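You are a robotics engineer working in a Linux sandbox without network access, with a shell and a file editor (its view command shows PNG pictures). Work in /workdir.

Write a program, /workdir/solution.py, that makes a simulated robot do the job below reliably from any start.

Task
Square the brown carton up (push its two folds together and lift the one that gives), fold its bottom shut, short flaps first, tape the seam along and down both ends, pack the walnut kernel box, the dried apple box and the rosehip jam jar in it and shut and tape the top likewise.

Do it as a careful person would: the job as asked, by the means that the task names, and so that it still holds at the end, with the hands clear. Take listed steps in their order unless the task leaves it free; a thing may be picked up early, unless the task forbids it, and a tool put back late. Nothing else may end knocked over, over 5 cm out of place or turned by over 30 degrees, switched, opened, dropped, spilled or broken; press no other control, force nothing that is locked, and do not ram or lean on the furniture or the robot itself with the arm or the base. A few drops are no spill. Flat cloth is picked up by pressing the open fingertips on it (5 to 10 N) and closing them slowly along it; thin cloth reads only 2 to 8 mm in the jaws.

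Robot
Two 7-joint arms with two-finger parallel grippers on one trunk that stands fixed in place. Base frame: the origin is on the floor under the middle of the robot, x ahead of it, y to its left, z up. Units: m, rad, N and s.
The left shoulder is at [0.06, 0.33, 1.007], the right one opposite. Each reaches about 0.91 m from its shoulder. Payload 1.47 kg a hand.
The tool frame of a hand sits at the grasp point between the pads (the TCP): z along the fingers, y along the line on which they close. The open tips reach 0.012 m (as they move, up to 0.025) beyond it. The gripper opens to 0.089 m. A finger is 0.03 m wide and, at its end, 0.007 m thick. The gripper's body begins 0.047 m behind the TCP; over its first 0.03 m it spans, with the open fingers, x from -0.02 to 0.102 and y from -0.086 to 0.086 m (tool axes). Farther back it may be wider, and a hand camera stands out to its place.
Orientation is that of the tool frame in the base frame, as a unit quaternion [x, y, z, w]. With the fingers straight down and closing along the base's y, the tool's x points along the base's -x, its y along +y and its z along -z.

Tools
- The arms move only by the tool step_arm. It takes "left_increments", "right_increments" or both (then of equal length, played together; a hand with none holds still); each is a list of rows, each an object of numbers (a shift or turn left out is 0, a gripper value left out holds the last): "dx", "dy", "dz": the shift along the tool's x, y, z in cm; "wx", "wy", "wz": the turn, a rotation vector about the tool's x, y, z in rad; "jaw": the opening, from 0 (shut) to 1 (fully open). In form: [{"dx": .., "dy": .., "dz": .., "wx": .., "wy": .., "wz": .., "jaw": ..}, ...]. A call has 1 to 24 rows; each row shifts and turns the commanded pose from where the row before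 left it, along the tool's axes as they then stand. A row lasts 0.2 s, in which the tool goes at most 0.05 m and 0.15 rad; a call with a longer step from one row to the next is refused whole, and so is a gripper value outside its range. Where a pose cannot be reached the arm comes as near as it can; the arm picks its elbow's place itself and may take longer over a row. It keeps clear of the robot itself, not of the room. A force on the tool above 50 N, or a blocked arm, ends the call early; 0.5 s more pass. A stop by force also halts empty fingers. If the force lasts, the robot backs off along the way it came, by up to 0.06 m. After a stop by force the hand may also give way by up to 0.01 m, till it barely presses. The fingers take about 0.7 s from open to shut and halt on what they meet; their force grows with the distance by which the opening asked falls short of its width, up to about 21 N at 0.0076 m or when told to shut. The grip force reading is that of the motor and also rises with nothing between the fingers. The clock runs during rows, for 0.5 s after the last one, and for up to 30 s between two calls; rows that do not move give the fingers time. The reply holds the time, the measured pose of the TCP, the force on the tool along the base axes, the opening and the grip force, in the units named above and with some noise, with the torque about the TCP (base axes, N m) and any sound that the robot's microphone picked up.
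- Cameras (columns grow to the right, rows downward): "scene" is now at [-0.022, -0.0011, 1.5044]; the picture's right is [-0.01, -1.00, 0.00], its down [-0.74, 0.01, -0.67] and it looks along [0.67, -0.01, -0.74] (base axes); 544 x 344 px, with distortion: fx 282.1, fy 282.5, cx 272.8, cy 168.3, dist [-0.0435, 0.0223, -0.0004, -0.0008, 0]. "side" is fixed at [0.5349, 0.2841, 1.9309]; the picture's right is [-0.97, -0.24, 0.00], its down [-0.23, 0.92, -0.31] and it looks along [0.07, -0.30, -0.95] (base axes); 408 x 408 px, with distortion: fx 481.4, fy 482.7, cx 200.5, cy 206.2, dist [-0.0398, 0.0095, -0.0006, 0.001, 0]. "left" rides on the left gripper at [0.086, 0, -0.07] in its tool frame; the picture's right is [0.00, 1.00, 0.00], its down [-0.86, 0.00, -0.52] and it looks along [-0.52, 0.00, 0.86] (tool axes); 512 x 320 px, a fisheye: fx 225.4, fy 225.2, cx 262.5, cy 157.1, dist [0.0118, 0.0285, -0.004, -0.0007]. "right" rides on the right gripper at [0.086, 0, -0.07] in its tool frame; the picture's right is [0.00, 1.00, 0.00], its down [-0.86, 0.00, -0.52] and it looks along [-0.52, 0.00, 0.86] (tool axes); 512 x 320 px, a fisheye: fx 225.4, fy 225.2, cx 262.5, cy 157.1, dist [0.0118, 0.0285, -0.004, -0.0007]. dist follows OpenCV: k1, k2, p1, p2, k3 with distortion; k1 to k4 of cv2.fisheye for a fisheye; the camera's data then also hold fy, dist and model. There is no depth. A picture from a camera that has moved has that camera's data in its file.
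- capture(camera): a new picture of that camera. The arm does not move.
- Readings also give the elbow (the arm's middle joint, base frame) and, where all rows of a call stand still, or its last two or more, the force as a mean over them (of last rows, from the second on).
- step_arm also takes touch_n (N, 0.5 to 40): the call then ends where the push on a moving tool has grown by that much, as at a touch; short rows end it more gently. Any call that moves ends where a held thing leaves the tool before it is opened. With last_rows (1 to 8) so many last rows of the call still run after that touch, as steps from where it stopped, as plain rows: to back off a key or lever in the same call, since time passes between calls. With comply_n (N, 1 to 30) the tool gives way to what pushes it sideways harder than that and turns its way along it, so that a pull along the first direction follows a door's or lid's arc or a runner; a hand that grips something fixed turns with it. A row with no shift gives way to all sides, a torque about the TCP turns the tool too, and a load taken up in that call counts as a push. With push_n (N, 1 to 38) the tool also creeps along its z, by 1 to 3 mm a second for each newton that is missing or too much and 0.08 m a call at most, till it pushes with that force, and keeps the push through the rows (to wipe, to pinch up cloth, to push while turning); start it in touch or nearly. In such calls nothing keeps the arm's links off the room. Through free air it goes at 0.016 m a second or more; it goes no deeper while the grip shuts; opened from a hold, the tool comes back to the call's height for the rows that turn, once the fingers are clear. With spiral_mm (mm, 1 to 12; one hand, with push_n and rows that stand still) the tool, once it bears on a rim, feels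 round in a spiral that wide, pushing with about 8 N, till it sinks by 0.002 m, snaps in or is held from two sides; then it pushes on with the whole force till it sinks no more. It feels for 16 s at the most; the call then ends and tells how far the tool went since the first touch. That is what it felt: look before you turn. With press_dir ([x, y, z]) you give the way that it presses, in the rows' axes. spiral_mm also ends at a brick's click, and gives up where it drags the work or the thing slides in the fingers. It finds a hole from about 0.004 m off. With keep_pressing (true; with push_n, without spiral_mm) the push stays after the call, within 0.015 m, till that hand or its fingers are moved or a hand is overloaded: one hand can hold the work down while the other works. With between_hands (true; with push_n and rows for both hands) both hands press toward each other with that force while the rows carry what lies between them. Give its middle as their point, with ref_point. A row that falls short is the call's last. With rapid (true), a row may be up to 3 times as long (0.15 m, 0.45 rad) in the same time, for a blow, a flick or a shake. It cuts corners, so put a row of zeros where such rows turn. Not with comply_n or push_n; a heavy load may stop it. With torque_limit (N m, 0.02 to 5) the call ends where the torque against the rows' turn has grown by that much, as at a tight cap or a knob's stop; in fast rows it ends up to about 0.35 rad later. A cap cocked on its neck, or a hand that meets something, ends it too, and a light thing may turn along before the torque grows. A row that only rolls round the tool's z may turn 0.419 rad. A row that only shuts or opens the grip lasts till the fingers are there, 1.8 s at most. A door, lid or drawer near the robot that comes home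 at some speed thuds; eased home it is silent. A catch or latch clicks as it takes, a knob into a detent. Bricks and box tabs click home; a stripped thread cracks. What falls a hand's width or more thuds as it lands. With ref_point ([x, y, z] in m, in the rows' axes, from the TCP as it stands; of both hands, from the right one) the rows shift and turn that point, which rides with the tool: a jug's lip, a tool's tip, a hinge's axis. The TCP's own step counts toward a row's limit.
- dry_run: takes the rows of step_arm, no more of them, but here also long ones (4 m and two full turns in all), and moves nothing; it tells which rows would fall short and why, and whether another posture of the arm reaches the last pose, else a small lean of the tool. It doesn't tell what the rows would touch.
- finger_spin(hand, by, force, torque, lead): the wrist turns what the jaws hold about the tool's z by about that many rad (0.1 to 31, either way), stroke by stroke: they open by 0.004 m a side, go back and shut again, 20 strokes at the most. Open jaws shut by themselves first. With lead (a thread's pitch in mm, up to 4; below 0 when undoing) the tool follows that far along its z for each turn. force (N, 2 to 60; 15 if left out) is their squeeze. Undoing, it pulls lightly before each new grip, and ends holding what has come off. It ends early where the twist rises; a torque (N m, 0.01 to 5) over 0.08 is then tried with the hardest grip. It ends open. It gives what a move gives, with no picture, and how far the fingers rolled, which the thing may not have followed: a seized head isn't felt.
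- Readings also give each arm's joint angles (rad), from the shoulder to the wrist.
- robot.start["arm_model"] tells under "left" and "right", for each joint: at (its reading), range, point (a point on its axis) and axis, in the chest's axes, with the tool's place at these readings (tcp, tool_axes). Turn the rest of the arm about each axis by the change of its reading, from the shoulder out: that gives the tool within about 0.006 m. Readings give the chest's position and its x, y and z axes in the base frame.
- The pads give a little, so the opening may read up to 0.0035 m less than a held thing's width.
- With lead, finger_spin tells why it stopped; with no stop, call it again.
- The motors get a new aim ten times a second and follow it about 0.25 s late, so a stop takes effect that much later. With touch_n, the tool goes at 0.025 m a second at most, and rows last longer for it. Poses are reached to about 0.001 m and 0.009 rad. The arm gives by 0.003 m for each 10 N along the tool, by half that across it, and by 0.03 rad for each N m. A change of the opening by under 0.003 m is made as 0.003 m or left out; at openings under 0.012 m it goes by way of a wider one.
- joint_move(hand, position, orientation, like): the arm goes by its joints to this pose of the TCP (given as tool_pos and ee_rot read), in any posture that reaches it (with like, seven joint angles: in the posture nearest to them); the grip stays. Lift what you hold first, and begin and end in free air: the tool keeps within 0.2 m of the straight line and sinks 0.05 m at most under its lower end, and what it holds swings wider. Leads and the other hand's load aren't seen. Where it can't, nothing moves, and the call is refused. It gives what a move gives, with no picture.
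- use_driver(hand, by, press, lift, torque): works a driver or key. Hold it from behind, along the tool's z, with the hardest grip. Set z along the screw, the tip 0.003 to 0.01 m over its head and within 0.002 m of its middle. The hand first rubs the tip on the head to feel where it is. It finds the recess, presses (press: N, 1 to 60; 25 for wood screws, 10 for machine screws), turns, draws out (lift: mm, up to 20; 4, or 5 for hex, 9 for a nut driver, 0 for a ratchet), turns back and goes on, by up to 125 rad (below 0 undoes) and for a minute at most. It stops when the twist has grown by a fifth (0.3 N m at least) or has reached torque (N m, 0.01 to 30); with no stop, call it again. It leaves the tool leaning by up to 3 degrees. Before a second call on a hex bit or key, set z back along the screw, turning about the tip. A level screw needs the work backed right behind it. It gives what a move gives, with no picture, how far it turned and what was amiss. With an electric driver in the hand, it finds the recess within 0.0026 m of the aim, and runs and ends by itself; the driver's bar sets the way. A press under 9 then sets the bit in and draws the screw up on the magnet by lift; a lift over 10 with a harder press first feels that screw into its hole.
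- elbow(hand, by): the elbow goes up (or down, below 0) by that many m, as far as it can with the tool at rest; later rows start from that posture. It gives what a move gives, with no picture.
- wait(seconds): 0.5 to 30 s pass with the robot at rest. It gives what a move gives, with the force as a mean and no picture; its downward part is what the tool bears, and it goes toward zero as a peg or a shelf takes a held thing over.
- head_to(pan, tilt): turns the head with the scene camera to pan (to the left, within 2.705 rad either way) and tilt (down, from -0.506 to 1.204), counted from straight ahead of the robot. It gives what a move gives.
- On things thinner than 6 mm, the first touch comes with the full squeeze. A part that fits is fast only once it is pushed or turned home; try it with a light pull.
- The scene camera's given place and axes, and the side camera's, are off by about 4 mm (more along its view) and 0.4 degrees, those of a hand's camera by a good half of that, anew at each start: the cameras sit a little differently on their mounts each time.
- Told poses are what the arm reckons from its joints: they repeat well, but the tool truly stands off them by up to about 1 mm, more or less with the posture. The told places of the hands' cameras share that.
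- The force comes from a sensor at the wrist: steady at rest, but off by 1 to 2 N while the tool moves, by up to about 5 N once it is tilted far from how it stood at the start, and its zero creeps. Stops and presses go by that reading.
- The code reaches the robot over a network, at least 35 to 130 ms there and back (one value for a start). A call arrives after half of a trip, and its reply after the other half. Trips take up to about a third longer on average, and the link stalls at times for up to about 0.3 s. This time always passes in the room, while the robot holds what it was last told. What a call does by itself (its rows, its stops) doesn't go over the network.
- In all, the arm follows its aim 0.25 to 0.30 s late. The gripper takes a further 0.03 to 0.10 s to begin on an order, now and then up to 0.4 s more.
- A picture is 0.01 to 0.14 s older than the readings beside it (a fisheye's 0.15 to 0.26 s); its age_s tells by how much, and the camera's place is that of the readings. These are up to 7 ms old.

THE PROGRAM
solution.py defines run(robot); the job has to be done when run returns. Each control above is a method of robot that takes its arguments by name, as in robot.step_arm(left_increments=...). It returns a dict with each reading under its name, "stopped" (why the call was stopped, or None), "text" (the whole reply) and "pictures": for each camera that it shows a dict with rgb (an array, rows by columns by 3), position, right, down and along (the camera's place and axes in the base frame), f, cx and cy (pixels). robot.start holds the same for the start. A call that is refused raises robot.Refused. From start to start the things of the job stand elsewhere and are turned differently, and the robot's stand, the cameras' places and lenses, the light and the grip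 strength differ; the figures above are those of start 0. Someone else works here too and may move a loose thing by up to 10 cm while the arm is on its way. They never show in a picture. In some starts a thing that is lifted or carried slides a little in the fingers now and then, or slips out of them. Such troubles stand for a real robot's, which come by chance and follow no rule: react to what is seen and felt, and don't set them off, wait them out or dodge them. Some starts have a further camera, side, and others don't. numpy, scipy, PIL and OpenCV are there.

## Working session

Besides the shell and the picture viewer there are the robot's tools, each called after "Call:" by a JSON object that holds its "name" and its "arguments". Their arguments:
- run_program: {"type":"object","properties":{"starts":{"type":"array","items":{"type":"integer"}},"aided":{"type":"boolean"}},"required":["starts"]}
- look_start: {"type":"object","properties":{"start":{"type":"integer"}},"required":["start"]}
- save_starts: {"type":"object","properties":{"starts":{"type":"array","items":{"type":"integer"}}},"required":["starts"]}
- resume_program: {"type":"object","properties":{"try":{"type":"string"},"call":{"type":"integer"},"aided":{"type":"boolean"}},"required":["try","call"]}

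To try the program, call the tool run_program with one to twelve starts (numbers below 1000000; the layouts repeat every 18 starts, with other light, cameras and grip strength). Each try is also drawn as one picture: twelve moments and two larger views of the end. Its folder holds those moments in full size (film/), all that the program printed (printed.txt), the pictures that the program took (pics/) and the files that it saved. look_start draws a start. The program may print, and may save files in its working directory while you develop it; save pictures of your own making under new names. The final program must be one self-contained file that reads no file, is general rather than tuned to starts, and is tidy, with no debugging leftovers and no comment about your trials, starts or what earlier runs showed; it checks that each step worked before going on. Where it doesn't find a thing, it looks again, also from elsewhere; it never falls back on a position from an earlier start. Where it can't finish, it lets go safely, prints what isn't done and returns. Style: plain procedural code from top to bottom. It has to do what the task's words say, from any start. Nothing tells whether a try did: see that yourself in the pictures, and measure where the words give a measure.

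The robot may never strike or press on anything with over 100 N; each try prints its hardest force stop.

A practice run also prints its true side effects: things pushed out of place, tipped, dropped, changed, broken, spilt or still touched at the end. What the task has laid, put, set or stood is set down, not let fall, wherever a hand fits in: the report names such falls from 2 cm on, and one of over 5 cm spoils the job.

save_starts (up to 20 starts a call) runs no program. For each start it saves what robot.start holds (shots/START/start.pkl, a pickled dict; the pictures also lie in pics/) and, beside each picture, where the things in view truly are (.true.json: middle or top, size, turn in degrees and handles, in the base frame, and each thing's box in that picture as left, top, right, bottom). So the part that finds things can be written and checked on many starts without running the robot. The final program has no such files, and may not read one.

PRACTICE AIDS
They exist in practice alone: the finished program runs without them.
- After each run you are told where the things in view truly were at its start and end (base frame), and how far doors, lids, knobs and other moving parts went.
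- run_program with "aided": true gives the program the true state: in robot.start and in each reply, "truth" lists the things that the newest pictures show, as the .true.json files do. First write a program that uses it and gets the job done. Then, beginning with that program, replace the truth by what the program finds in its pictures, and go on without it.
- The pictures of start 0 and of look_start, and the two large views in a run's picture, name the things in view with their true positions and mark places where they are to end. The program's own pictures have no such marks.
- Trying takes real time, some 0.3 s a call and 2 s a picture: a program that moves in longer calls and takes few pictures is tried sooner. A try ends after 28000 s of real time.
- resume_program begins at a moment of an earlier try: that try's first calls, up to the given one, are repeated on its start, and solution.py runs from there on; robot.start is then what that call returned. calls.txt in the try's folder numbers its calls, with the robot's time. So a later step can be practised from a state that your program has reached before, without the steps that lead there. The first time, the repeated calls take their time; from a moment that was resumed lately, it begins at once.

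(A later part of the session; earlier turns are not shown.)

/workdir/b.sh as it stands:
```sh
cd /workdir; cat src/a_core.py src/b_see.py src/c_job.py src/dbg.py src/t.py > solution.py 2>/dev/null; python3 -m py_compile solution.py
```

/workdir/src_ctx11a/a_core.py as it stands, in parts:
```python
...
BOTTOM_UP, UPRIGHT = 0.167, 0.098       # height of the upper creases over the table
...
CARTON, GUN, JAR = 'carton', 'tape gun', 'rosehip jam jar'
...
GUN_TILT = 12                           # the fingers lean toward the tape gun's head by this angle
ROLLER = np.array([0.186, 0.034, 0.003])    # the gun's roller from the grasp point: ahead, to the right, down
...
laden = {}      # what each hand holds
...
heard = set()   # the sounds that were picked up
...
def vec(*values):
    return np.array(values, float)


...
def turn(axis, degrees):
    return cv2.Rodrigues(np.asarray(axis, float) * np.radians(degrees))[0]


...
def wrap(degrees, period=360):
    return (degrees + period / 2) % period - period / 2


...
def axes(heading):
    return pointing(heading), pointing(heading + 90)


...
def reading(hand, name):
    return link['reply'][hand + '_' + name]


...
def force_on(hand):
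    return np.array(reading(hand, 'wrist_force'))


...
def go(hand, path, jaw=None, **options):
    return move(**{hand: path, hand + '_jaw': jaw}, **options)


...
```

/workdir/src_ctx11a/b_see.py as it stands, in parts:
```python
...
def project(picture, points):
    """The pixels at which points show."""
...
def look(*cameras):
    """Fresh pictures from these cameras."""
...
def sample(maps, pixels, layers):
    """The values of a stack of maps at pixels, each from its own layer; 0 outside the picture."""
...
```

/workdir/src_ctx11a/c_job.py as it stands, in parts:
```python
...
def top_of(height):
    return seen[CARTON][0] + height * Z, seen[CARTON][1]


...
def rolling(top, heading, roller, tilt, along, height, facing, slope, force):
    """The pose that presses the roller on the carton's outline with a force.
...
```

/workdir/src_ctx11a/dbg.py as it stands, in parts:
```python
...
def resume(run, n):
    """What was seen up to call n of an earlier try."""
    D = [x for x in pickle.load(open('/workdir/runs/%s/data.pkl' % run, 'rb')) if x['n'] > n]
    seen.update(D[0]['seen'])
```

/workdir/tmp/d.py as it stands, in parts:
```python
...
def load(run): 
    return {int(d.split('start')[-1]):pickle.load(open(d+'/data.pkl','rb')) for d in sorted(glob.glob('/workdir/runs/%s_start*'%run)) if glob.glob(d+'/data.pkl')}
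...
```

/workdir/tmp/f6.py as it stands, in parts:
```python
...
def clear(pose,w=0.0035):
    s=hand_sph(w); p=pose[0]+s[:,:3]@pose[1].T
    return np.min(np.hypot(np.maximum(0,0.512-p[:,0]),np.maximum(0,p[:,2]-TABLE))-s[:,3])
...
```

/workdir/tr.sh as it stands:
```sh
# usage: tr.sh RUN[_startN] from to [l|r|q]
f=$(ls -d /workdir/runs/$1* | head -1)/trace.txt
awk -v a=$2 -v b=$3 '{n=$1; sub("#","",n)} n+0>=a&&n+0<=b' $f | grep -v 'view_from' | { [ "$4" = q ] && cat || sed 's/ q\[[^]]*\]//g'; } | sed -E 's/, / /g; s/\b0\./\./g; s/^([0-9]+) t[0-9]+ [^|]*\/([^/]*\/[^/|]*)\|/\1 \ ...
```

View /workdir/tmp/a.png

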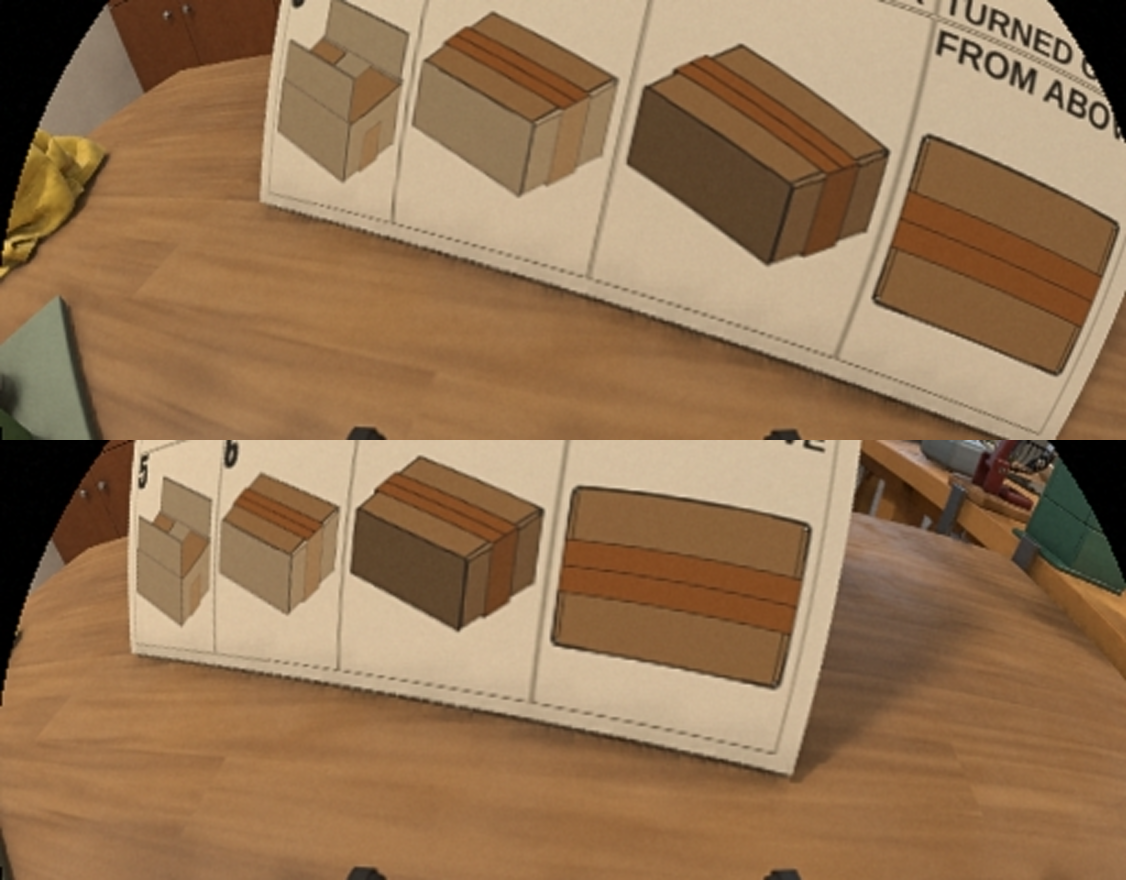

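```bash
cd /workdir && for r in runs/07[6-9]*; do echo "== $r"; grep -A3 "heard.*snap" $r/trace.txt | grep "heard\|bear \[\|cut " | cut -c1-110; done
```

```text
== runs/076_start55
== runs/077_start55
== runs/078_start54
#41 heard: snap
#41 cut 0.0850 90 [0.100 0.0000 -0.100]
== runs/079_start48
#175 heard: snap
#175 cut 0.110 88 [0.500 -0.200 -0.200]
#432 heard: snap, rip
#432 bear [-0.102 -0.0400 0 114 4.5] [3.9 -2.4 -0.100] 0.0220
#433 heard: rip
#456 heard: rip, snap, rip
#456 bear [0.102 -0.0620 180 41 4.5] [-3.5 2.3 0.600] 0.0227
#460 heard: snap
== runs/079_start51
#178 heard: snap
#178 cut 0.0900 84 [-0.100 -0.100 -0.600]
#425 heard: rip, snap, rip
#425 bear [-0.102 -0.0400 0 114 4.5] [3.7 -3.4 -0.400] 0.0228
#426 heard: rip
#447 heard: rip, snap, rip
#447 bear [0.102 -0.0620 180 41 4.5] [-3.3 2.6 0.300] 0.0233
#451 heard: snap
== runs/079_start55
== runs/079_start58
#177 heard: snap
#177 cut 0.0900 84 [0.200 0.100 -0.400]
#425 heard: snap, rip
#425 bear [-0.102 -0.0150 0 114 4.5] [3.2 -1.9 0.300] 0.0219
#447 heard: rip, snap, rip
#447 bear [0.102 -0.0620 180 41 4.5] [-3.1 2.8 0.900] 0.0225
#451 heard: snap
== runs/079_start59
== runs/079_start60
```

```bash
cd /workdir && python3 - <<'E'
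import pickle,cv2,numpy as np
ims=[]
for r in ('079_start58','079_start48','075_start54','075_start56','075_start57'):
    D=pickle.load(open('/workdir/runs/%s/data.pkl'%r,'rb'))
    d=[d for d in D if 'check_tape' in d['tag']][-1]
    a=d['pics']['right']['rgb'][110:200,180:350]; b=d['pics']['left']['rgb'][145:235,180:350]
    im=cv2.resize(np.hstack([a,b]),None,fx=3,fy=3,interpolation=cv2.INTER_CUBIC); cv2.putText(im,r,(3,16),0,0.55,(255,255,0),1); ims.append(im)
cv2.imwrite('tmp/a.png',np.vstack(ims)[...,::-1])
E
```

```text
(no output)
```

View /workdir/tmp/a.png

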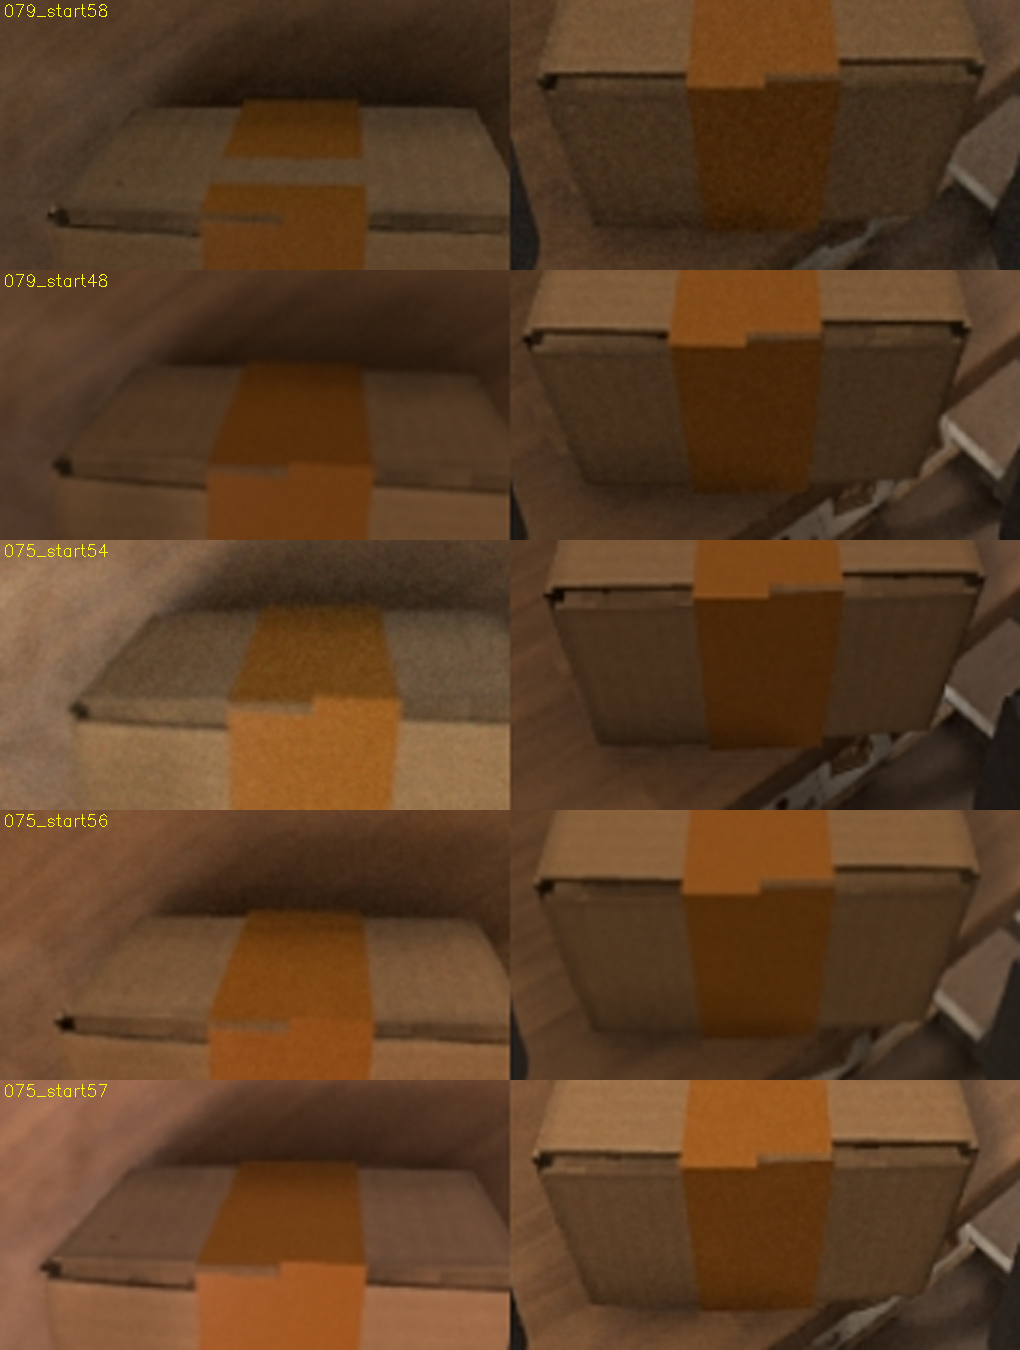

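```bash
cd /workdir && cat > tmp/tl.py <<'E'
import pickle,cv2,numpy as np,sys,glob
src=open('/workdir/src/a_core.py').read()+open('/workdir/src/b_see.py').read(); exec(src)
def prof(r):
    D=pickle.load(open(r+'/data.pkl','rb'))
    for d in D:
        if 'check_tape' not in d['tag']: continue
        T=d['truth']
        if 'brown carton' not in T or 'brown carton back wall' not in T: print(r[-12:],'no truth'); continue
        c=(np.array(T['brown carton']['centre'])+T['brown carton back wall']['centre'])/2; h=wrap(T['brown carton']['yaw']+90-54,180)+54
        ex,ey=axes(h); top=c+0.048*Z
        for cam,out in (('left',ey),('right',-ey)):
            p=d['pics'][cam]; log=np.log(cv2.blur(p['rgb'].astype(np.float32),(2,2))+3); m=log[...,:1]-log[...,2:]
            dep=np.arange(0.004,0.094,0.002); P=top+0.102*out-dep[:,None]*Z
            on=np.mean([sample(m,project(p,P+s*ex),0) for s in (-.008,0,.008)],0); off=np.mean([sample(m,project(p,P+s*ex),0) for s in (-.05,.05)],0)
            print(r[-12:],d['n'],cam[0],''.join('#' if x>0.3 else '+' if x>0.15 else '.' for x in on-off))
print(' '*19,''.join(str(int(round(x*100))) if round(x*1000)%10==0 else ' ' for x in np.arange(0.004,0.094,0.002)))
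for a in sys.argv[1:]:
    for r in sorted(glob.glob('/workdir/runs/'+a+'*')): prof(r)
E
python3 tmp/tl.py 075 079
```

```text
                       1    2    3    4    5    6    7    8    9 
/075_start48 197 l ##############################+..............
/075_start48 197 r ##########################+..................
/075_start51 206 l #############################+...............
/075_start51 206 r #############################+...............
/075_start54 193 l ############################+................
/075_start54 193 r #################################++..........
/075_start54 462 l #############################################
/075_start54 462 r #############################################
/075_start56 200 l ############################+................
/075_start56 200 r ###########################+.................
/075_start56 479 l #############################################
/075_start56 479 r #############################################
/075_start57 198 l ###############################+.............
/075_start57 198 r ###################################+.........
/075_start57 482 l #############################################
/075_start57 482 r #############################################
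/079_start48 196 l ##############################+..............
/079_start48 196 r ##########################+..................
/079_start48 478 l #############################################
/079_start48 478 r #############################################
/079_start51 200 l #############################+...............
/079_start51 200 r #############################+...............
/079_start51 473 l #############################################
/079_start51 473 r #############################################
/079_start58 198 l #########################+...................
/079_start58 198 r ################################+............
/079_start58 473 l #############################################
/079_start58 473 r #########+........+##########################
```

```bash
cd /workdir && sh tr.sh 079_start58 396 426 r | cut -c1-150 | grep -v "swing\|enter" ; grep -n "in hand" runs/079_start51/trace.txt runs/079_start48/trace.txt | cut -c1-120
```

```text
396 run_tape:1276/take_gun:1118 | [.678 -.542 .772] F[-.4 .2 .2] w0.0453
397 take_gun:1119/take:327 | [.678 -.541 .772] F[.5 .5 -.2] w0.0219
398 look:1635/look:531 | [.678 -.541 .772] F[.5 .4 -.2] w0.0219
#399 in hand [-.0002 .0023 .0012] 9.9 1.4
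400 run_tape:1276/take_gun:1122 | [.658 -.541 .911] F[-.6 -.4 -4.7] w0.0219
401 run_tape:1277/seat_gun:1157 | [.676 -.509 .962] F[-.5 .6 -3.9] w0.0219
402 run_tape:1277/seat_gun:1157 | [.699 -.494 .993] F[-.5 .1 -4.6] w0.0219
403 run_tape:1277/seat_gun:1157 | [.722 -.506 .999] F[-.1 .3 -4.5] w0.0219
404 look:1635/look:531 | [.722 -.506 1.0] F[-.2 -.1 -4.1] w0.0219
#405 in hand [.0066 .0029 -.0097] 40.5 1.6
406 run_tape:1277/seat_gun:1165 | [.743 -.485 .95] F[-.4 .5 -4.4] w0.0219
407 run_tape:1277/seat_gun:1166 | [.743 -.485 .925] F[-.4 .1 -3.0] w0.0219
408 run_tape:1277/seat_gun:1166 | [.743 -.485 .925] F[-.6 .0 -3.9] w0.0219
409 run_tape:1277/seat_gun:1169 | [.742 -.485 .924] F[-.6 .3 -.2] w0.0219
#409 seat [-.600 .300 -.200]
410 run_tape:1277/seat_gun:1171 | [.722 -.506 1.0] F[-.1 .3 -4.4] w0.0219
411 look:1635/look:531 | [.722 -.506 1.0] F[-.2 .5 -4.0] w0.0219
#412 in hand [-.0020 .0029 .0031] 5.9 1.4
413 look:1635/look:531 | [.722 -.506 1.0] F[-.1 .5 -4.0] w0.0219
415 run_tape:1279/tape_seam:1211 | [.826 -.382 .968] F[.1 -.7 -4.2] w0.0219
416 look:1635/look:531 | [.826 -.381 .968] F[.3 .1 -4.3] w0.0219
#417 in hand [-.0016 .0029 .0029] 6.1 1.4
418 run_tape:1279/tape_seam:1214 | [.8 -.362 .931] F[-.1 .1 -4.9] w0.0219
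419 run_tape:1279/tape_seam:1215 | [.8 -.363 .931] F[-.1 .0 -4.9] w0.0219
420 tape_seam:1219/bear:1202 | [.778 -.345 .934] F[-.3 .0 -4.5] w0.0219
#420 bear [-.102 -.0620 0 114 4.5] [-.200 .0000 .400] .0219
421 tape_seam:1219/bear:1202 | [.774 -.344 .934] F[.0 .1 -4.5] w0.0219
#421 bear [-.102 -.0620 0 114 4.5] [.100 .100 .400] .0219
422 tape_seam:1219/bear:1202 | [.772 -.342 .934] F[2.2 -1.3 -4.4] w0.0219
#422 bear [-.102 -.0620 0 114 4.5] [2.3 -1.3 .500] .0219
#423 heard: rip
423 tape_seam:1219/bear:1202 | [.77 -.341 .934] F[3.5 -2.4 -3.9] w0.0219
#423 bear [-.102 -.0620 0 114 4.5] [3.6 -2.4 1.000] .0219
424 tape_seam:1219/bear:1202 | [.77 -.341 .956] F[3.1 -2.5 -4.5] w0.0219
#424 bear [-.102 -.0400 0 114 4.5] [3.2 -2.5 .400] .0219
#425 heard: snap rip
425 tape_seam:1219/bear:1202 | [.77 -.341 .98] F[3.1 -1.9 -4.6] w0.0219
#425 bear [-.102 -.0150 0 114 4.5] [3.2 -1.9 .300] .0219
426 tape_seam:1219/bear:1202 | [.77 -.341 .98] F[3.1 -2.4 -4.4] w0.0219
#426 bear [-.102 -.0150 0 114 4.5] [3.2 -2.4 .500] .0219
runs/079_start51/trace.txt:128:#126 in hand [0.0002 0.0001 0.0037] 11.5 1.4
runs/079_start51/trace.txt:135:#133 in hand [0.0101 -0.0001 -0.0038] 42.5 1.7
runs/079_start51/trace.txt:143:#140 in hand [-0.0020 0.0003 0.0070] 7.4 1.4
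runs/079_start51/trace.txt:148:#145 in hand [-0.0020 0.0005 0.0075] 7.2 1.5
runs/079_start51/trace.txt:458:#402 in hand [0.0005 -0.0001 0.0035] 11.0 1.5
runs/079_start51/trace.txt:465:#409 in hand [0.0104 0.0000 -0.0047] 41.9 1.7
runs/079_start51/trace.txt:473:#416 in hand [0.0050 0.0004 0.0075] 10.9 1.5
runs/079_start51/trace.txt:478:#421 in hand [0.0051 0.0005 0.0088] 10.2 1.5
runs/079_start48/trace.txt:126:#124 in hand [0.0004 0.0016 0.0016] 12.4 1.5
runs/079_start48/trace.txt:132:#130 in hand [0.0094 0.0014 -0.0043] 42.1 1.5
runs/079_start48/trace.txt:140:#137 in hand [-0.0009 0.0018 0.0049] 9.4 1.295
runs/079_start48/trace.txt:145:#142 in hand [-0.0008 0.0021 0.0049] 9.5 1.5
runs/079_start48/trace.txt:462:#407 in hand [-0.0000 0.0016 0.0018] 11.6 1.5
runs/079_start48/trace.txt:468:#413 in hand [0.0093 0.0015 -0.0046] 41.6 1.6
runs/079_start48/trace.txt:476:#420 in hand [-0.0010 0.0018 0.0042] 9.0 1.3
runs/079_start48/trace.txt:481:#425 in hand [-0.0017 0.0016 0.0059] 8.0 1.4
```

```bash
cd /workdir && cat > src/t.py <<'E'
@guarded
def run(robot):
    resume('079_start58', 421); laden['right'] = GUN
    top, heading = top_of(UPRIGHT); ex, ey = axes(heading); top = top + 0.008 * ey
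    roller, tilt = ROLLER + vec(-0.0014, 0, 0.0017), GUN_TILT - 3.8
    def at(h, f, away=0): 
        heard.clear(); go('right', rolling(top, heading, roller, tilt, -0.102 - away, h, 0, 114, f), step=0.006, rest=2)
        print('%.3f %.1f %s' % (h, -(force_on('right') - zero) @ ey, ' '.join(sorted(heard))), end=' | ')
    zero = vec(-0.1, 0, -4.7)
    at(-0.052, 0, 0.01)
    for h in (-0.052, -0.048, -0.044, -0.04, -0.036, -0.032, -0.028, -0.024, -0.02, -0.016): at(h, 4.5)
    print(); look('right')
    for h in (-0.024, -0.032, -0.04, -0.044, -0.048, -0.052, -0.056, -0.06, -0.064, -0.068, -0.064, -0.06, -0.056, -0.052, -0.048, -0.044, -0.04, -0.036, -0.032, -0.028, -0.024, -0.02): at(h, 4.5)
E
sh b.sh
```

```text
(no output)
```

Call:
{"name": "resume_program", "arguments": {"try": "079_start58", "call": 421, "aided": true}}

```text
start 58: the program ran to its end; ended at 808 s after 35 calls; force stops 0; side effects: parcel back top is still touched; parcel front top is still touched; parcel gun is still touched; picture: runs/082_start58/film.png
truly, at the start (base frame, m): brown carton middle [0.643, -0.194, 0.742], turned -84.0 degrees; walnut kernel box middle [0.707, 0.196, 0.769], turned 2.0 degrees; brown carton inside top [0.601, -0.198, 0.813], turned -84.0 degrees; dried apple box middle [0.71, 0.101, 0.767], turned 7.0 degrees; rosehip jam jar middle [0.704, 0.288, 0.781], turned 12.0 degrees; brown carton left bottom flap middle [0.56, -0.172, 0.748], turned to 0.0 degrees (shut 90.0, open 0.0); brown carton front bottom flap middle [0.56, -0.203, 0.742], turned to 0.0 degrees (shut 90.0, open 0.0); brown carton back bottom flap middle [0.574, -0.342, 0.751], turned to 0.0 degrees (shut 90.0, open 0.0); brown carton left wall middle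 [0.64, -0.164, 0.748], turned to 2.0 degrees (shut 90.0, open 0.0); brown carton back wall middle [0.657, -0.333, 0.751], turned to 178.0 degrees (shut 90.0, open 0.0); brown carton left top flap middle [0.719, -0.156, 0.748], turned to 0.0 degrees (shut 90.0, open 0.0); brown carton front top flap middle [0.726, -0.185, 0.742], turned to 0.0 degrees (shut 90.0, open 0.0)
truly, at the end (base frame, m): brown carton middle [0.646, -0.142, 0.79], turned -38.0 degrees; walnut kernel box middle [0.662, -0.246, 0.767], turned -125.0 degrees; brown carton inside top [0.602, -0.198, 0.748], turned -38.0 degrees; dried apple box middle [0.545, -0.159, 0.765], turned -125.0 degrees; rosehip jam jar middle [0.605, -0.201, 0.775], turned -156.0 degrees; brown carton left top flap middle [0.552, -0.159, 0.834], turned to 90.0 degrees (shut 90.0, open 0.0); blue tape gun middle [0.774, -0.335, 0.928], turned 142.0 degrees; brown carton left wall middle [0.523, -0.138, 0.79], turned to 87.7 degrees (shut 90.0, open 0.0); brown carton front top flap middle [0.624, -0.17, 0.838], turned to 90.3 degrees (shut 90.0, open 0.0); brown carton back top flap middle [0.584, -0.23, 0.838], turned to 90.3 degrees (shut 90.0, open 0.0); brown carton left bottom flap middle [0.552, -0.159, 0.745], turned to 89.7 degrees (shut 90.0, open 0.0); brown carton back wall middle [0.562, -0.259, 0.79], turned to 92.3 degrees (shut 90.0, open 0.0); brown carton front bottom flap middle [0.624, -0.17, 0.742], turned to 90.0 degrees (shut 90.0, open 0.0); brown carton right top flap middle [0.656, -0.242, 0.834], turned to 90.0 degrees (shut 90.0, open 0.0); brown carton back bottom flap middle [0.584, -0.23, 0.742], turned to 90.0 degrees (shut 90.0, open 0.0); brown carton right wall middle [0.684, -0.262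, 0.79], turned to 87.7 degrees (shut 90.0, open 0.0)
truly, parts that move: brown carton left bottom flap turns from 90 (shut) to 0 (open) degrees: 0 at the start, 0 to 119.5 on the way, 89.7 at the end; brown carton front bottom flap turns from 90 (shut) to 0 (open) degrees: 0 at the start, -1.5 to 90.3 on the way, 90 at the end; brown carton back bottom flap turns from 90 (shut) to 0 (open) degrees: 0 at the start, -1.6 to 90.4 on the way, 90 at the end; brown carton left wall turns from 90 (shut) to 0 (open) degrees: 2 at the start, 2 to 135 on the way, 87.7 at the end; brown carton back wall turns from 90 (shut) to 0 (open) degrees: 178 at the start, 45 to 178 on the way, 92.3 at the end; brown carton left top flap turns from 90 (shut) to 0 (open) degrees: 0 at the start, -5.9 to 119.1 on the way, 90 at the end; brown carton front top flap turns from 90 (shut) to 0 (open) degrees: 0 at the start, -0.6 to 90.3 on the way, 90.3 at the end; brown carton back top flap turns from 90 (shut) to 0 (open) degrees: 0 at the start, -107.5 to 90.3 on the way, 90.3 at the end
-0.052 -0.3  | -0.052 3.1  | -0.048 2.9  | -0.044 3.3  | -0.040 3.2  | -0.036 2.9  | -0.032 3.4  | -0.028 3.3  | -0.024 3.0  | -0.020 2.5  | -0.016 3.0  | 
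-0.024 2.7  | -0.032 3.5  | -0.040 3.3  | -0.044 2.8  | -0.048 3.5  | -0.052 3.2  | -0.056 2.9  | -0.060 2.8  | -0.064 3.1  | -0.068 2.7  | -0.064 3.0  | -0.060 2.8  | -0.056 3.3  | -0.052 3.1  | -0.048 2.5  | -0.044 3.3  | -0.040 2.6  | -0.036 3.2  | -0.032 3.1  | -0.028 2.9  | -0.024 2.9  | -0.020 3.0  | #35 DONE
```

```bash
cd /workdir && sed -i 's/top + 0.008 \* ey/top + 0.0115 * ey/' src/t.py && sh b.sh
```

```text
(no output)
```

Call:
{"name": "resume_program", "arguments": {"try": "079_start58", "call": 421, "aided": true}}

```text
start 58: the program ran to its end; ended at 808 s after 35 calls; force stops 0; side effects: parcel back top is still touched; parcel front top is still touched; parcel gun is still touched; picture: runs/083_start58/film.png
truly, at the start (base frame, m): brown carton middle [0.643, -0.194, 0.742], turned -84.0 degrees; walnut kernel box middle [0.707, 0.196, 0.769], turned 2.0 degrees; brown carton inside top [0.601, -0.198, 0.813], turned -84.0 degrees; dried apple box middle [0.71, 0.101, 0.767], turned 7.0 degrees; rosehip jam jar middle [0.704, 0.288, 0.781], turned 12.0 degrees; brown carton left bottom flap middle [0.56, -0.172, 0.748], turned to 0.0 degrees (shut 90.0, open 0.0); brown carton front bottom flap middle [0.56, -0.203, 0.742], turned to 0.0 degrees (shut 90.0, open 0.0); brown carton back bottom flap middle [0.574, -0.342, 0.751], turned to 0.0 degrees (shut 90.0, open 0.0); brown carton left wall middle [0.64, -0.164, 0.748], turned to 2.0 degrees (shut 90.0, open 0.0); brown carton back wall middle [0.657, -0.333, 0.751], turned to 178.0 degrees (shut 90.0, open 0.0); brown carton left top flap middle [0.719, -0.156, 0.748], turned to 0.0 degrees (shut 90.0, open 0.0); brown carton front top flap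 middle [0.726, -0.185, 0.742], turned to 0.0 degrees (shut 90.0, open 0.0)
truly, at the end (base frame, m): brown carton middle [0.646, -0.142, 0.79], turned -38.0 degrees; walnut kernel box middle [0.662, -0.246, 0.767], turned -125.0 degrees; rosehip jam jar middle [0.604, -0.201, 0.775], turned -156.0 degrees; brown carton left top flap middle [0.552, -0.158, 0.834], turned to 90.0 degrees (shut 90.0, open 0.0); blue tape gun middle [0.772, -0.336, 0.929], turned 143.0 degrees; brown carton left wall middle [0.523, -0.138, 0.79], turned to 87.7 degrees (shut 90.0, open 0.0); brown carton front top flap middle [0.624, -0.17, 0.838], turned to 90.3 degrees (shut 90.0, open 0.0); brown carton back top flap middle [0.584, -0.23, 0.838], turned to 90.3 degrees (shut 90.0, open 0.0); brown carton back wall middle [0.562, -0.258, 0.79], turned to 92.3 degrees (shut 90.0, open 0.0); brown carton right top flap middle [0.655, -0.242, 0.834], turned to 90.0 degrees (shut 90.0, open 0.0); brown carton right wall middle [0.684, -0.262, 0.79], turned to 87.7 degrees (shut 90.0, open 0.0); carton leaflet middle [1.021, -0.165, 0.873], turned -77.0 degrees; produce board middle [0.707, 0.193, 0.744], turned 2.0 degrees
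truly, parts that move: brown carton left bottom flap turns from 90 (shut) to 0 (open) degrees: 0 at the start, 0 to 0 on the way, 0 at the end; brown carton front bottom flap turns from 90 (shut) to 0 (open) degrees: 0 at the start, 0 to 0 on the way, 0 at the end; brown carton back bottom flap turns from 90 (shut) to 0 (open) degrees: 0 at the start, 0 to 0 on the way, 0 at the end; brown carton left wall turns from 90 (shut) to 0 (open) degrees: 2 at the start, 2 to 87.7 on the way, 87.7 at the end; brown carton back wall turns from 90 (shut) to 0 (open) degrees: 178 at the start, 92.3 to 178 on the way, 92.3 at the end; brown carton left top flap turns from 90 (shut) to 0 (open) degrees: 0 at the start, 0 to 90 on the way, 90 at the end; brown carton front top flap turns from 90 (shut) to 0 (open) degrees: 0 at the start, 0 to 90.3 on the way, 90.3 at the end; brown carton back top flap turns from 90 (shut) to 0 (open) degrees: 90.3 at the start, 90.3 to 90.3 on the way, 90.3 at the end
-0.052 -0.0  | -0.052 4.5 rip | -0.048 3.9  | -0.044 3.7 rip snap | -0.040 3.7  | -0.036 3.9 rip | -0.032 4.3  | -0.028 4.2  | -0.024 3.5  | -0.020 4.0  | -0.016 3.8  | 
-0.024 3.7  | -0.032 4.0  | -0.040 4.1 rip | -0.044 4.3  | -0.048 4.3 rip snap | -0.052 4.2  | -0.056 4.2  | -0.060 4.1 rip | -0.064 3.9  | -0.068 3.7  | -0.064 4.0  | -0.060 3.7  | -0.056 3.7 rip | -0.052 3.4  | -0.048 3.7  | -0.044 4.2 rip snap | -0.040 3.7  | -0.036 3.2 rip | -0.032 3.3  | -0.028 3.5  | -0.024 3.7  | -0.020 4.0  | #35 DONE
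```

```bash
cd /workdir && cat > src/t.py <<'E'
@guarded
def run(robot):
    resume('079_start58', 421); laden['right'] = GUN
    top, heading = top_of(UPRIGHT); ex, ey = axes(heading); top = top + 0.008 * ey
    roller, tilt = ROLLER + vec(-0.0014, 0, 0.0017), GUN_TILT - 3.8
    def at(h, f, yaw, away=0):
        p, R = rolling(top, heading, roller, tilt, -0.102 - away, h, 0, 114, f)
        c = top - 0.114 * ey + h * Z; S = turn(Z, yaw)
        heard.clear(); go('right', (c + S @ (p - c), S @ R), step=0.006, rest=8)
    for i, yaw in enumerate((0, 0, 3, -3, 6, -6, 0)):
        h = (-0.058, -0.034)[i % 2]
        at(h, 0, yaw, 0.008); zero = force_on('right')
        print('yaw', yaw, 'h', h, end=': ')
        for f in np.arange(3, 9, 0.45):
            at(h, f, yaw); F = -(force_on('right') - zero) @ ey
            print('%.1f%s' % (F, '*' if heard else ''), end=' ')
            if heard or F > 6: break
        print('T', np.round(reading('right', 'wrist_torque'), 2))
        at(h, 0, yaw, 0.008)
E
sh b.sh
```

```text
(no output)
```

Call:
{"name": "resume_program", "arguments": {"try": "079_start58", "call": 421, "aided": true}}

```text
start 58: the program ran to its end; ended at 853 s after 32 calls; force stops 0; side effects: parcel back top is still touched; parcel front top is still touched; parcel gun is still touched; picture: runs/084_start58/film.png
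truly, at the start (base frame, m): brown carton middle [0.643, -0.194, 0.742], turned -84.0 degrees; walnut kernel box middle [0.707, 0.196, 0.769], turned 2.0 degrees; brown carton inside top [0.601, -0.198, 0.813], turned -84.0 degrees; dried apple box middle [0.71, 0.101, 0.767], turned 7.0 degrees; rosehip jam jar middle [0.704, 0.288, 0.781], turned 12.0 degrees; brown carton left bottom flap middle [0.56, -0.172, 0.748], turned to 0.0 degrees (shut 90.0, open 0.0); brown carton front bottom flap middle [0.56, -0.203, 0.742], turned to 0.0 degrees (shut 90.0, open 0.0); brown carton back bottom flap middle [0.574, -0.342, 0.751], turned to 0.0 degrees (shut 90.0, open 0.0); brown carton left wall middle [0.64, -0.164, 0.748], turned to 2.0 degrees (shut 90.0, open 0.0); brown carton back wall middle [0.657, -0.333, 0.751], turned to 178.0 degrees (shut 90.0, open 0.0); brown carton left top flap middle [0.719, -0.156, 0.748], turned to 0.0 degrees (shut 90.0, open 0.0); brown carton front top flap middle [0.726, -0.185, 0.742], turned to 0.0 degrees (shut 90.0, open 0.0)
truly, at the end (base frame, m): brown carton middle [0.646, -0.141, 0.79], turned -38.0 degrees; walnut kernel box middle [0.662, -0.246, 0.767], turned -125.0 degrees; rosehip jam jar middle [0.605, -0.2, 0.775], turned -156.0 degrees; brown carton left top flap middle [0.552, -0.158, 0.834], turned to 90.0 degrees (shut 90.0, open 0.0); brown carton left wall middle [0.523, -0.137, 0.79], turned to 87.7 degrees (shut 90.0, open 0.0); brown carton front top flap middle [0.624, -0.17, 0.838], turned to 90.3 degrees (shut 90.0, open 0.0); brown carton back top flap middle [0.584, -0.23, 0.838], turned to 90.3 degrees (shut 90.0, open 0.0); blue tape gun middle [0.778, -0.335, 0.862], turned 141.0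 degrees; brown carton back wall middle [0.562, -0.258, 0.79], turned to 92.3 degrees (shut 90.0, open 0.0); brown carton right top flap middle [0.655, -0.241, 0.834], turned to 90.0 degrees (shut 90.0, open 0.0); brown carton right wall middle [0.684, -0.262, 0.79], turned to 87.7 degrees (shut 90.0, open 0.0); carton leaflet middle [1.021, -0.165, 0.873], turned -77.0 degrees; produce board middle [0.707, 0.193, 0.744], turned 2.0 degrees
truly, parts that move: brown carton left bottom flap turns from 90 (shut) to 0 (open) degrees: 0 at the start, 0 to 0 on the way, 0 at the end; brown carton front bottom flap turns from 90 (shut) to 0 (open) degrees: 0 at the start, 0 to 0 on the way, 0 at the end; brown carton back bottom flap turns from 90 (shut) to 0 (open) degrees: 0 at the start, 0 to 0 on the way, 0 at the end; brown carton left wall turns from 90 (shut) to 0 (open) degrees: 2 at the start, 2 to 87.7 on the way, 87.7 at the end; brown carton back wall turns from 90 (shut) to 0 (open) degrees: 178 at the start, 92.3 to 178 on the way, 92.3 at the end; brown carton left top flap turns from 90 (shut) to 0 (open) degrees: 0 at the start, 0 to 90 on the way, 90 at the end; brown carton front top flap turns from 90 (shut) to 0 (open) degrees: 0 at the start, 0 to 90.3 on the way, 90.3 at the end; brown carton back top flap turns from 90 (shut) to 0 (open) degrees: 90.3 at the start, 90.3 to 90.3 on the way, 90.3 at the end
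yaw 0 h -0.058: 1.8 2.6 2.6 2.8 3.3 3.5* T [-0.34 -0.56 -0.06]
yaw 0 h -0.034: 1.4 1.7 1.8 2.6 3.0 3.1 3.6* T [-0.39 -0.57 -0.09]
yaw 3 h -0.058: 4.4* T [-0.3  -0.47 -0.13]
yaw -3 h -0.034: 5.3* T [-0.65 -0.76 -0.12]
yaw 6 h -0.058: 5.4* T [-0.57 -0.79 -0.16]
yaw -6 h -0.034: 5.3* T [-0.64 -0.88 -0.18]
yaw 0 h -0.058: 5.5* T [-0.51 -0.83 -0.15]
#32 DONE
```

```bash
cd /workdir && cut -d'|' -f1,3 runs/084_start58/trace.txt | sed 's/t[0-9]* [^|]*|//' | sed -n 12,45p | cut -c1-140
```

```text
11  [0.774, -0.341, 0.961] F[1.4, -1.0, -4.1] w0.0219 q[-0.9, 1.0, 0.9, 1.5, 1.0, 0.8, 1.4]
12  [0.772, -0.341, 0.962] F[1.5, -1.1, -4.5] w0.0219 q[-0.9, 1.0, 0.9, 1.5, 1.0, 0.8, 1.4]
13  [0.772, -0.341, 0.962] F[2.1, -1.6, -4.6] w0.0219 q[-0.9, 1.0, 0.9, 1.5, 1.0, 0.8, 1.4]
14  [0.772, -0.341, 0.962] F[2.4, -1.9, -4.7] w0.0219 q[-0.9, 1.0, 0.9, 1.5, 1.0, 0.8, 1.4]
15  [0.772, -0.341, 0.963] F[2.5, -1.9, -4.7] w0.0219 q[-0.9, 1.0, 0.9, 1.5, 1.0, 0.8, 1.4]
#16 heard: snap, rip
16  [0.771, -0.341, 0.963] F[3.3, -1.7, -4.6] w0.0219 q[-0.9, 1.0, 0.9, 1.5, 1.0, 0.8, 1.4]
17  [0.784, -0.35, 0.959] F[-0.1, 0.1, -4.0] w0.0219 q[-0.9, 1.0, 0.9, 1.4, 1.0, 0.8, 1.5]
#18 heard: snap
18  [0.788, -0.345, 0.935] F[-0.4, 0.2, -4.6] w0.0219 q[-0.8, 1.1, 0.9, 1.4, 1.0, 0.9, 1.5]
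#19 heard: rip
19  [0.778, -0.34, 0.939] F[3.2, -2.3, -1.9] w0.0228 q[-0.9, 1.0, 0.9, 1.4, 1.0, 0.9, 1.4]
20  [0.788, -0.345, 0.935] F[-0.1, 0.2, -4.4] w0.0219 q[-0.8, 1.1, 0.9, 1.4, 1.0, 0.9, 1.5]
21  [0.78, -0.354, 0.959] F[-0.3, 0.5, -4.4] w0.0219 q[-0.9, 1.0, 0.9, 1.5, 1.1, 0.8, 1.4]
#22 heard: rip
22  [0.772, -0.35, 0.963] F[4.0, -2.6, -3.6] w0.0225 q[-1.0, 1.0, 1.0, 1.6, 1.1, 0.7, 1.4]
23  [0.78, -0.355, 0.959] F[0.2, 0.3, -4.4] w0.0219 q[-0.9, 1.0, 0.9, 1.5, 1.1, 0.8, 1.4]
#24 heard: snap
24  [0.791, -0.34, 0.935] F[-0.4, 0.1, -4.6] w0.0219 q[-0.8, 1.1, 0.8, 1.3, 0.9, 1.0, 1.5]
#25 heard: rip
25  [0.782, -0.338, 0.939] F[4.0, -3.1, -3.8] w0.0225 q[-0.8, 1.1, 0.9, 1.4, 0.9, 0.9, 1.5]
26  [0.791, -0.34, 0.935] F[-0.1, 0.1, -4.1] w0.0219 q[-0.8, 1.1, 0.8, 1.3, 0.9, 1.0, 1.5]
27  [0.776, -0.358, 0.959] F[0.2, 0.1, -4.5] w0.0219 q[-1.0, 1.0, 1.0, 1.6, 1.1, 0.7, 1.4]
#28 heard: rip
28  [0.768, -0.353, 0.962] F[4.7, -2.7, -3.8] w0.0225 q[-1.0, 0.9, 1.0, 1.6, 1.2, 0.7, 1.3]
29  [0.776, -0.359, 0.959] F[0.2, -0.1, -4.1] w0.0219 q[-1.0, 1.0, 1.0, 1.6, 1.1, 0.7, 1.4]
30  [0.784, -0.35, 0.935] F[-0.5, 0.2, -4.2] w0.0219 q[-0.9, 1.0, 0.9, 1.4, 1.0, 0.8, 1.4]
#31 heard: rip
31  [0.776, -0.346, 0.94] F[4.4, -2.4, -3.4] w0.0225 q[-0.9, 1.0, 0.9, 1.5, 1.0, 0.8, 1.4]
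32  [0.784, -0.35, 0.935] F[-0.2, 0.1, -4.1] w0.0219 q[-0.9, 1.0, 0.9, 1.4, 1.0, 0.8, 1.4]
```

```bash
cd /workdir && grep "heard\|bear \[\|cut \|corner\|in hand" runs/079_start55/trace.txt | cut -c1-100; cat runs/079_start55/printed.txt | cut -c1-200 | head -20; cat tmp/f9.py
```

```text
#125 in hand [0.0011 0.0027 0.0023] 11.4 1.4
#132 in hand [0.0110 0.0032 -0.0037] 41.9 1.5
#139 in hand [-0.0004 0.0034 0.0058] 8.1 1.297
#144 in hand [-0.0006 0.0034 0.0062] 8.4 1.5
#147 bear [-0.102 -0.0620 0 114 4.5] [3.2 -2.4 0.300] 0.0219
#148 bear [-0.102 -0.0400 0 114 4.5] [2.3 -1.9 -0.500] 0.0224
#149 heard: rip
#149 bear [-0.102 -0.0400 0 114 4.5] [3.5 -2.8 0.200] 0.0224
#150 heard: rip
#150 bear [-0.102 -0.0150 0 114 4.5] [3.0 -2.2 -0.300] 0.0224
#151 bear [-0.102 -0.0150 0 114 4.5] [3.4 -2.6 0.0000] 0.0224
#152 heard: rip
#154 corner [0.300 -0.200 -0.300] 0.0219
#155 heard: rip
#155 bear [-0.0920 0.0020 90 80 9] [1.000 -0.300 13.7] 0.0219
#156 bear [-0.0920 0.0020 90 80 9] [1.3 -0.400 9.5] 0.0219
#157 heard: rip
#157 bear [-0.0450 0.0020 90 85 9] [1.4 -0.900 10.9] 0.0219
#158 bear [-0.0450 0.0020 90 85 9] [1.4 -0.600 8.3] 0.0219
#159 heard: rip
#159 bear [-0.0050 0.0020 90 90 9] [1.6 -1.000 10.1] 0.0219
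#165 heard: rip
#165 bear [0.0400 0.0020 90 80 8] [0.600 -1.200 7.3] 0.0219
#166 heard: rip, rip
#166 bear [0.0850 0.0020 90 60 8] [1.200 -1.200 6.4] 0.0219
#167 bear [0.0850 0.0020 90 60 8] [0.800 -1.3 7.0] 0.0219
#168 heard: rip
#169 corner [-0.800 0.500 -0.700] 0.0219
#170 heard: rip
#170 bear [0.102 -0.0120 180 41 4.5] [-2.5 1.6 -0.400] 0.0235
#171 bear [0.102 -0.0120 180 41 4.5] [-2.6 1.7 -0.600] 0.0240
#172 heard: rip
#172 bear [0.102 -0.0350 180 41 4.5] [-1.9 1.5 -0.900] 0.0240
#173 bear [0.102 -0.0350 180 41 4.5] [-2.9 2.1 -0.600] 0.0243
#174 bear [0.102 -0.0620 180 41 4.5] [-2.8 1.5 -0.500] 0.0243
#176 cut 0.0140 48 [0.600 -0.700 -0.700]
#177 cut 0.0300 62 [0.700 -0.800 -0.500]
#178 cut 0.0600 74 [0.500 -0.600 -0.700]
#179 cut 0.0900 84 [-0.200 -0.400 -0.600]
#180 cut 0.110 88 [0.500 -0.800 -0.400]
#178 !! _job:1593/tape:1283/attempt:446/run_tape:1279/tape_seam:1246 step_arm right hand out of reach, approached as far as the arm can: row 2 (row 2: joint 7 at its end (1 is at the shoulder); short 
#179 !! _job:1593/tape:1283/attempt:446/run_tape:1279/tape_seam:1246 step_arm right hand out of reach, approached as far as the arm can: row 1 (row 1: joint 7 at its end (1 is at the shoulder); short 
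#180 !! _job:1593/tape:1283/attempt:446/run_tape:1279/tape_seam:1246 step_arm right hand out of reach, approached as far as the arm can: row 1 (row 1: joint 7 at its end (1 is at the shoulder); short 
#181 !! _job:1593/tape:1283/attempt:446/run_tape:1279/tape_seam:1246 step_arm right hand out of reach, approached as far as the arm can: row 1 (row 1: joint 3, 7 at its end (1 is at the shoulder); sho
Trying again, because the right hand cannot reach its place.
#182 !! whole_job:1593/tape:1283/attempt:452/withdraw:434 step_arm right hand out of reach, approached as far as the arm can: row 1 (row 1: joint 3, 7 at its end (1 is at the shoulder); short by 0.033
#182 GIVEUP the right hand cannot reach its place
exec(open('src/fake.py').read())
R=Fake(8); start_up()
def track(q,path):
    Q=[]
    for last,target in zip(path[:1]+path,path):
        n=steps_needed(last,target,0.02,0.1)
        for i in range(n):
            q,m=solve('right',between(last,target,(i+1)/n),q); Q.append(np.r_[q,swivel('right',q),m])
    return np.array(Q)
end,face,tail=0.102,0.002,-0.062
def post(pose,elbow):
    reach = backed(pose, 0.29)[0] - arms['right']['points'][1]; inward=np.radians(heading_of(reach))
    return solve('right', pose, vec(inward - 0.6, 0.6, 0.8, 1.7, -0.5, 1, 0), 60, elbow)[0]
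places=[(-end-0.08,tail+0.02,0,104,0),(-end-.02,tail,0,114,0),(-end,face,90,80,0),(0,face,90,90,0),(end,face,90,55,0),(end,tail,180,41,0),(end+.09,tail,180,70,0),(end+.06,.035,90,70,0),(0,.035,90,80,0),(-end-.1,.035,90,95,0)]
for H in (BOTTOM_UP,UPRIGHT):
 for elbow in (30,35,40,45):
  rows=[]
  for dx,dy,h,tilt in [(0,0,54,12),(.015,0,52,16),(-.015,0,54,8),(0,.015,56,16),(0,-.015,50,6),(0,0,54,17),(0,0,54,4)]:
    top=SPOT+H*Z+vec(dx,dy,0)
    q=post(rolling(top,h,ROLLER,12,*places[0]),elbow)
    Q=track(q,[rolling(top,h,ROLLER,tilt,*p) for p in places])
    rows.append([Q[:,1].min(),Q[:,2].max(),Q[:,3].max(),Q[:,4].max(),Q[:,5].min(),Q[:,7].min(),Q[:,7].max(),Q[-1,7],Q[:,8].max()])
  rows=np.array(rows); print(H,elbow,' '.join('%s %.2f..%.2f'%(n,rows[:,i].min(),rows[:,i].max()) for i,n in enumerate(('q2min','q3max','q4max','q5max','q6min','smin','smax','send','miss'))))
```

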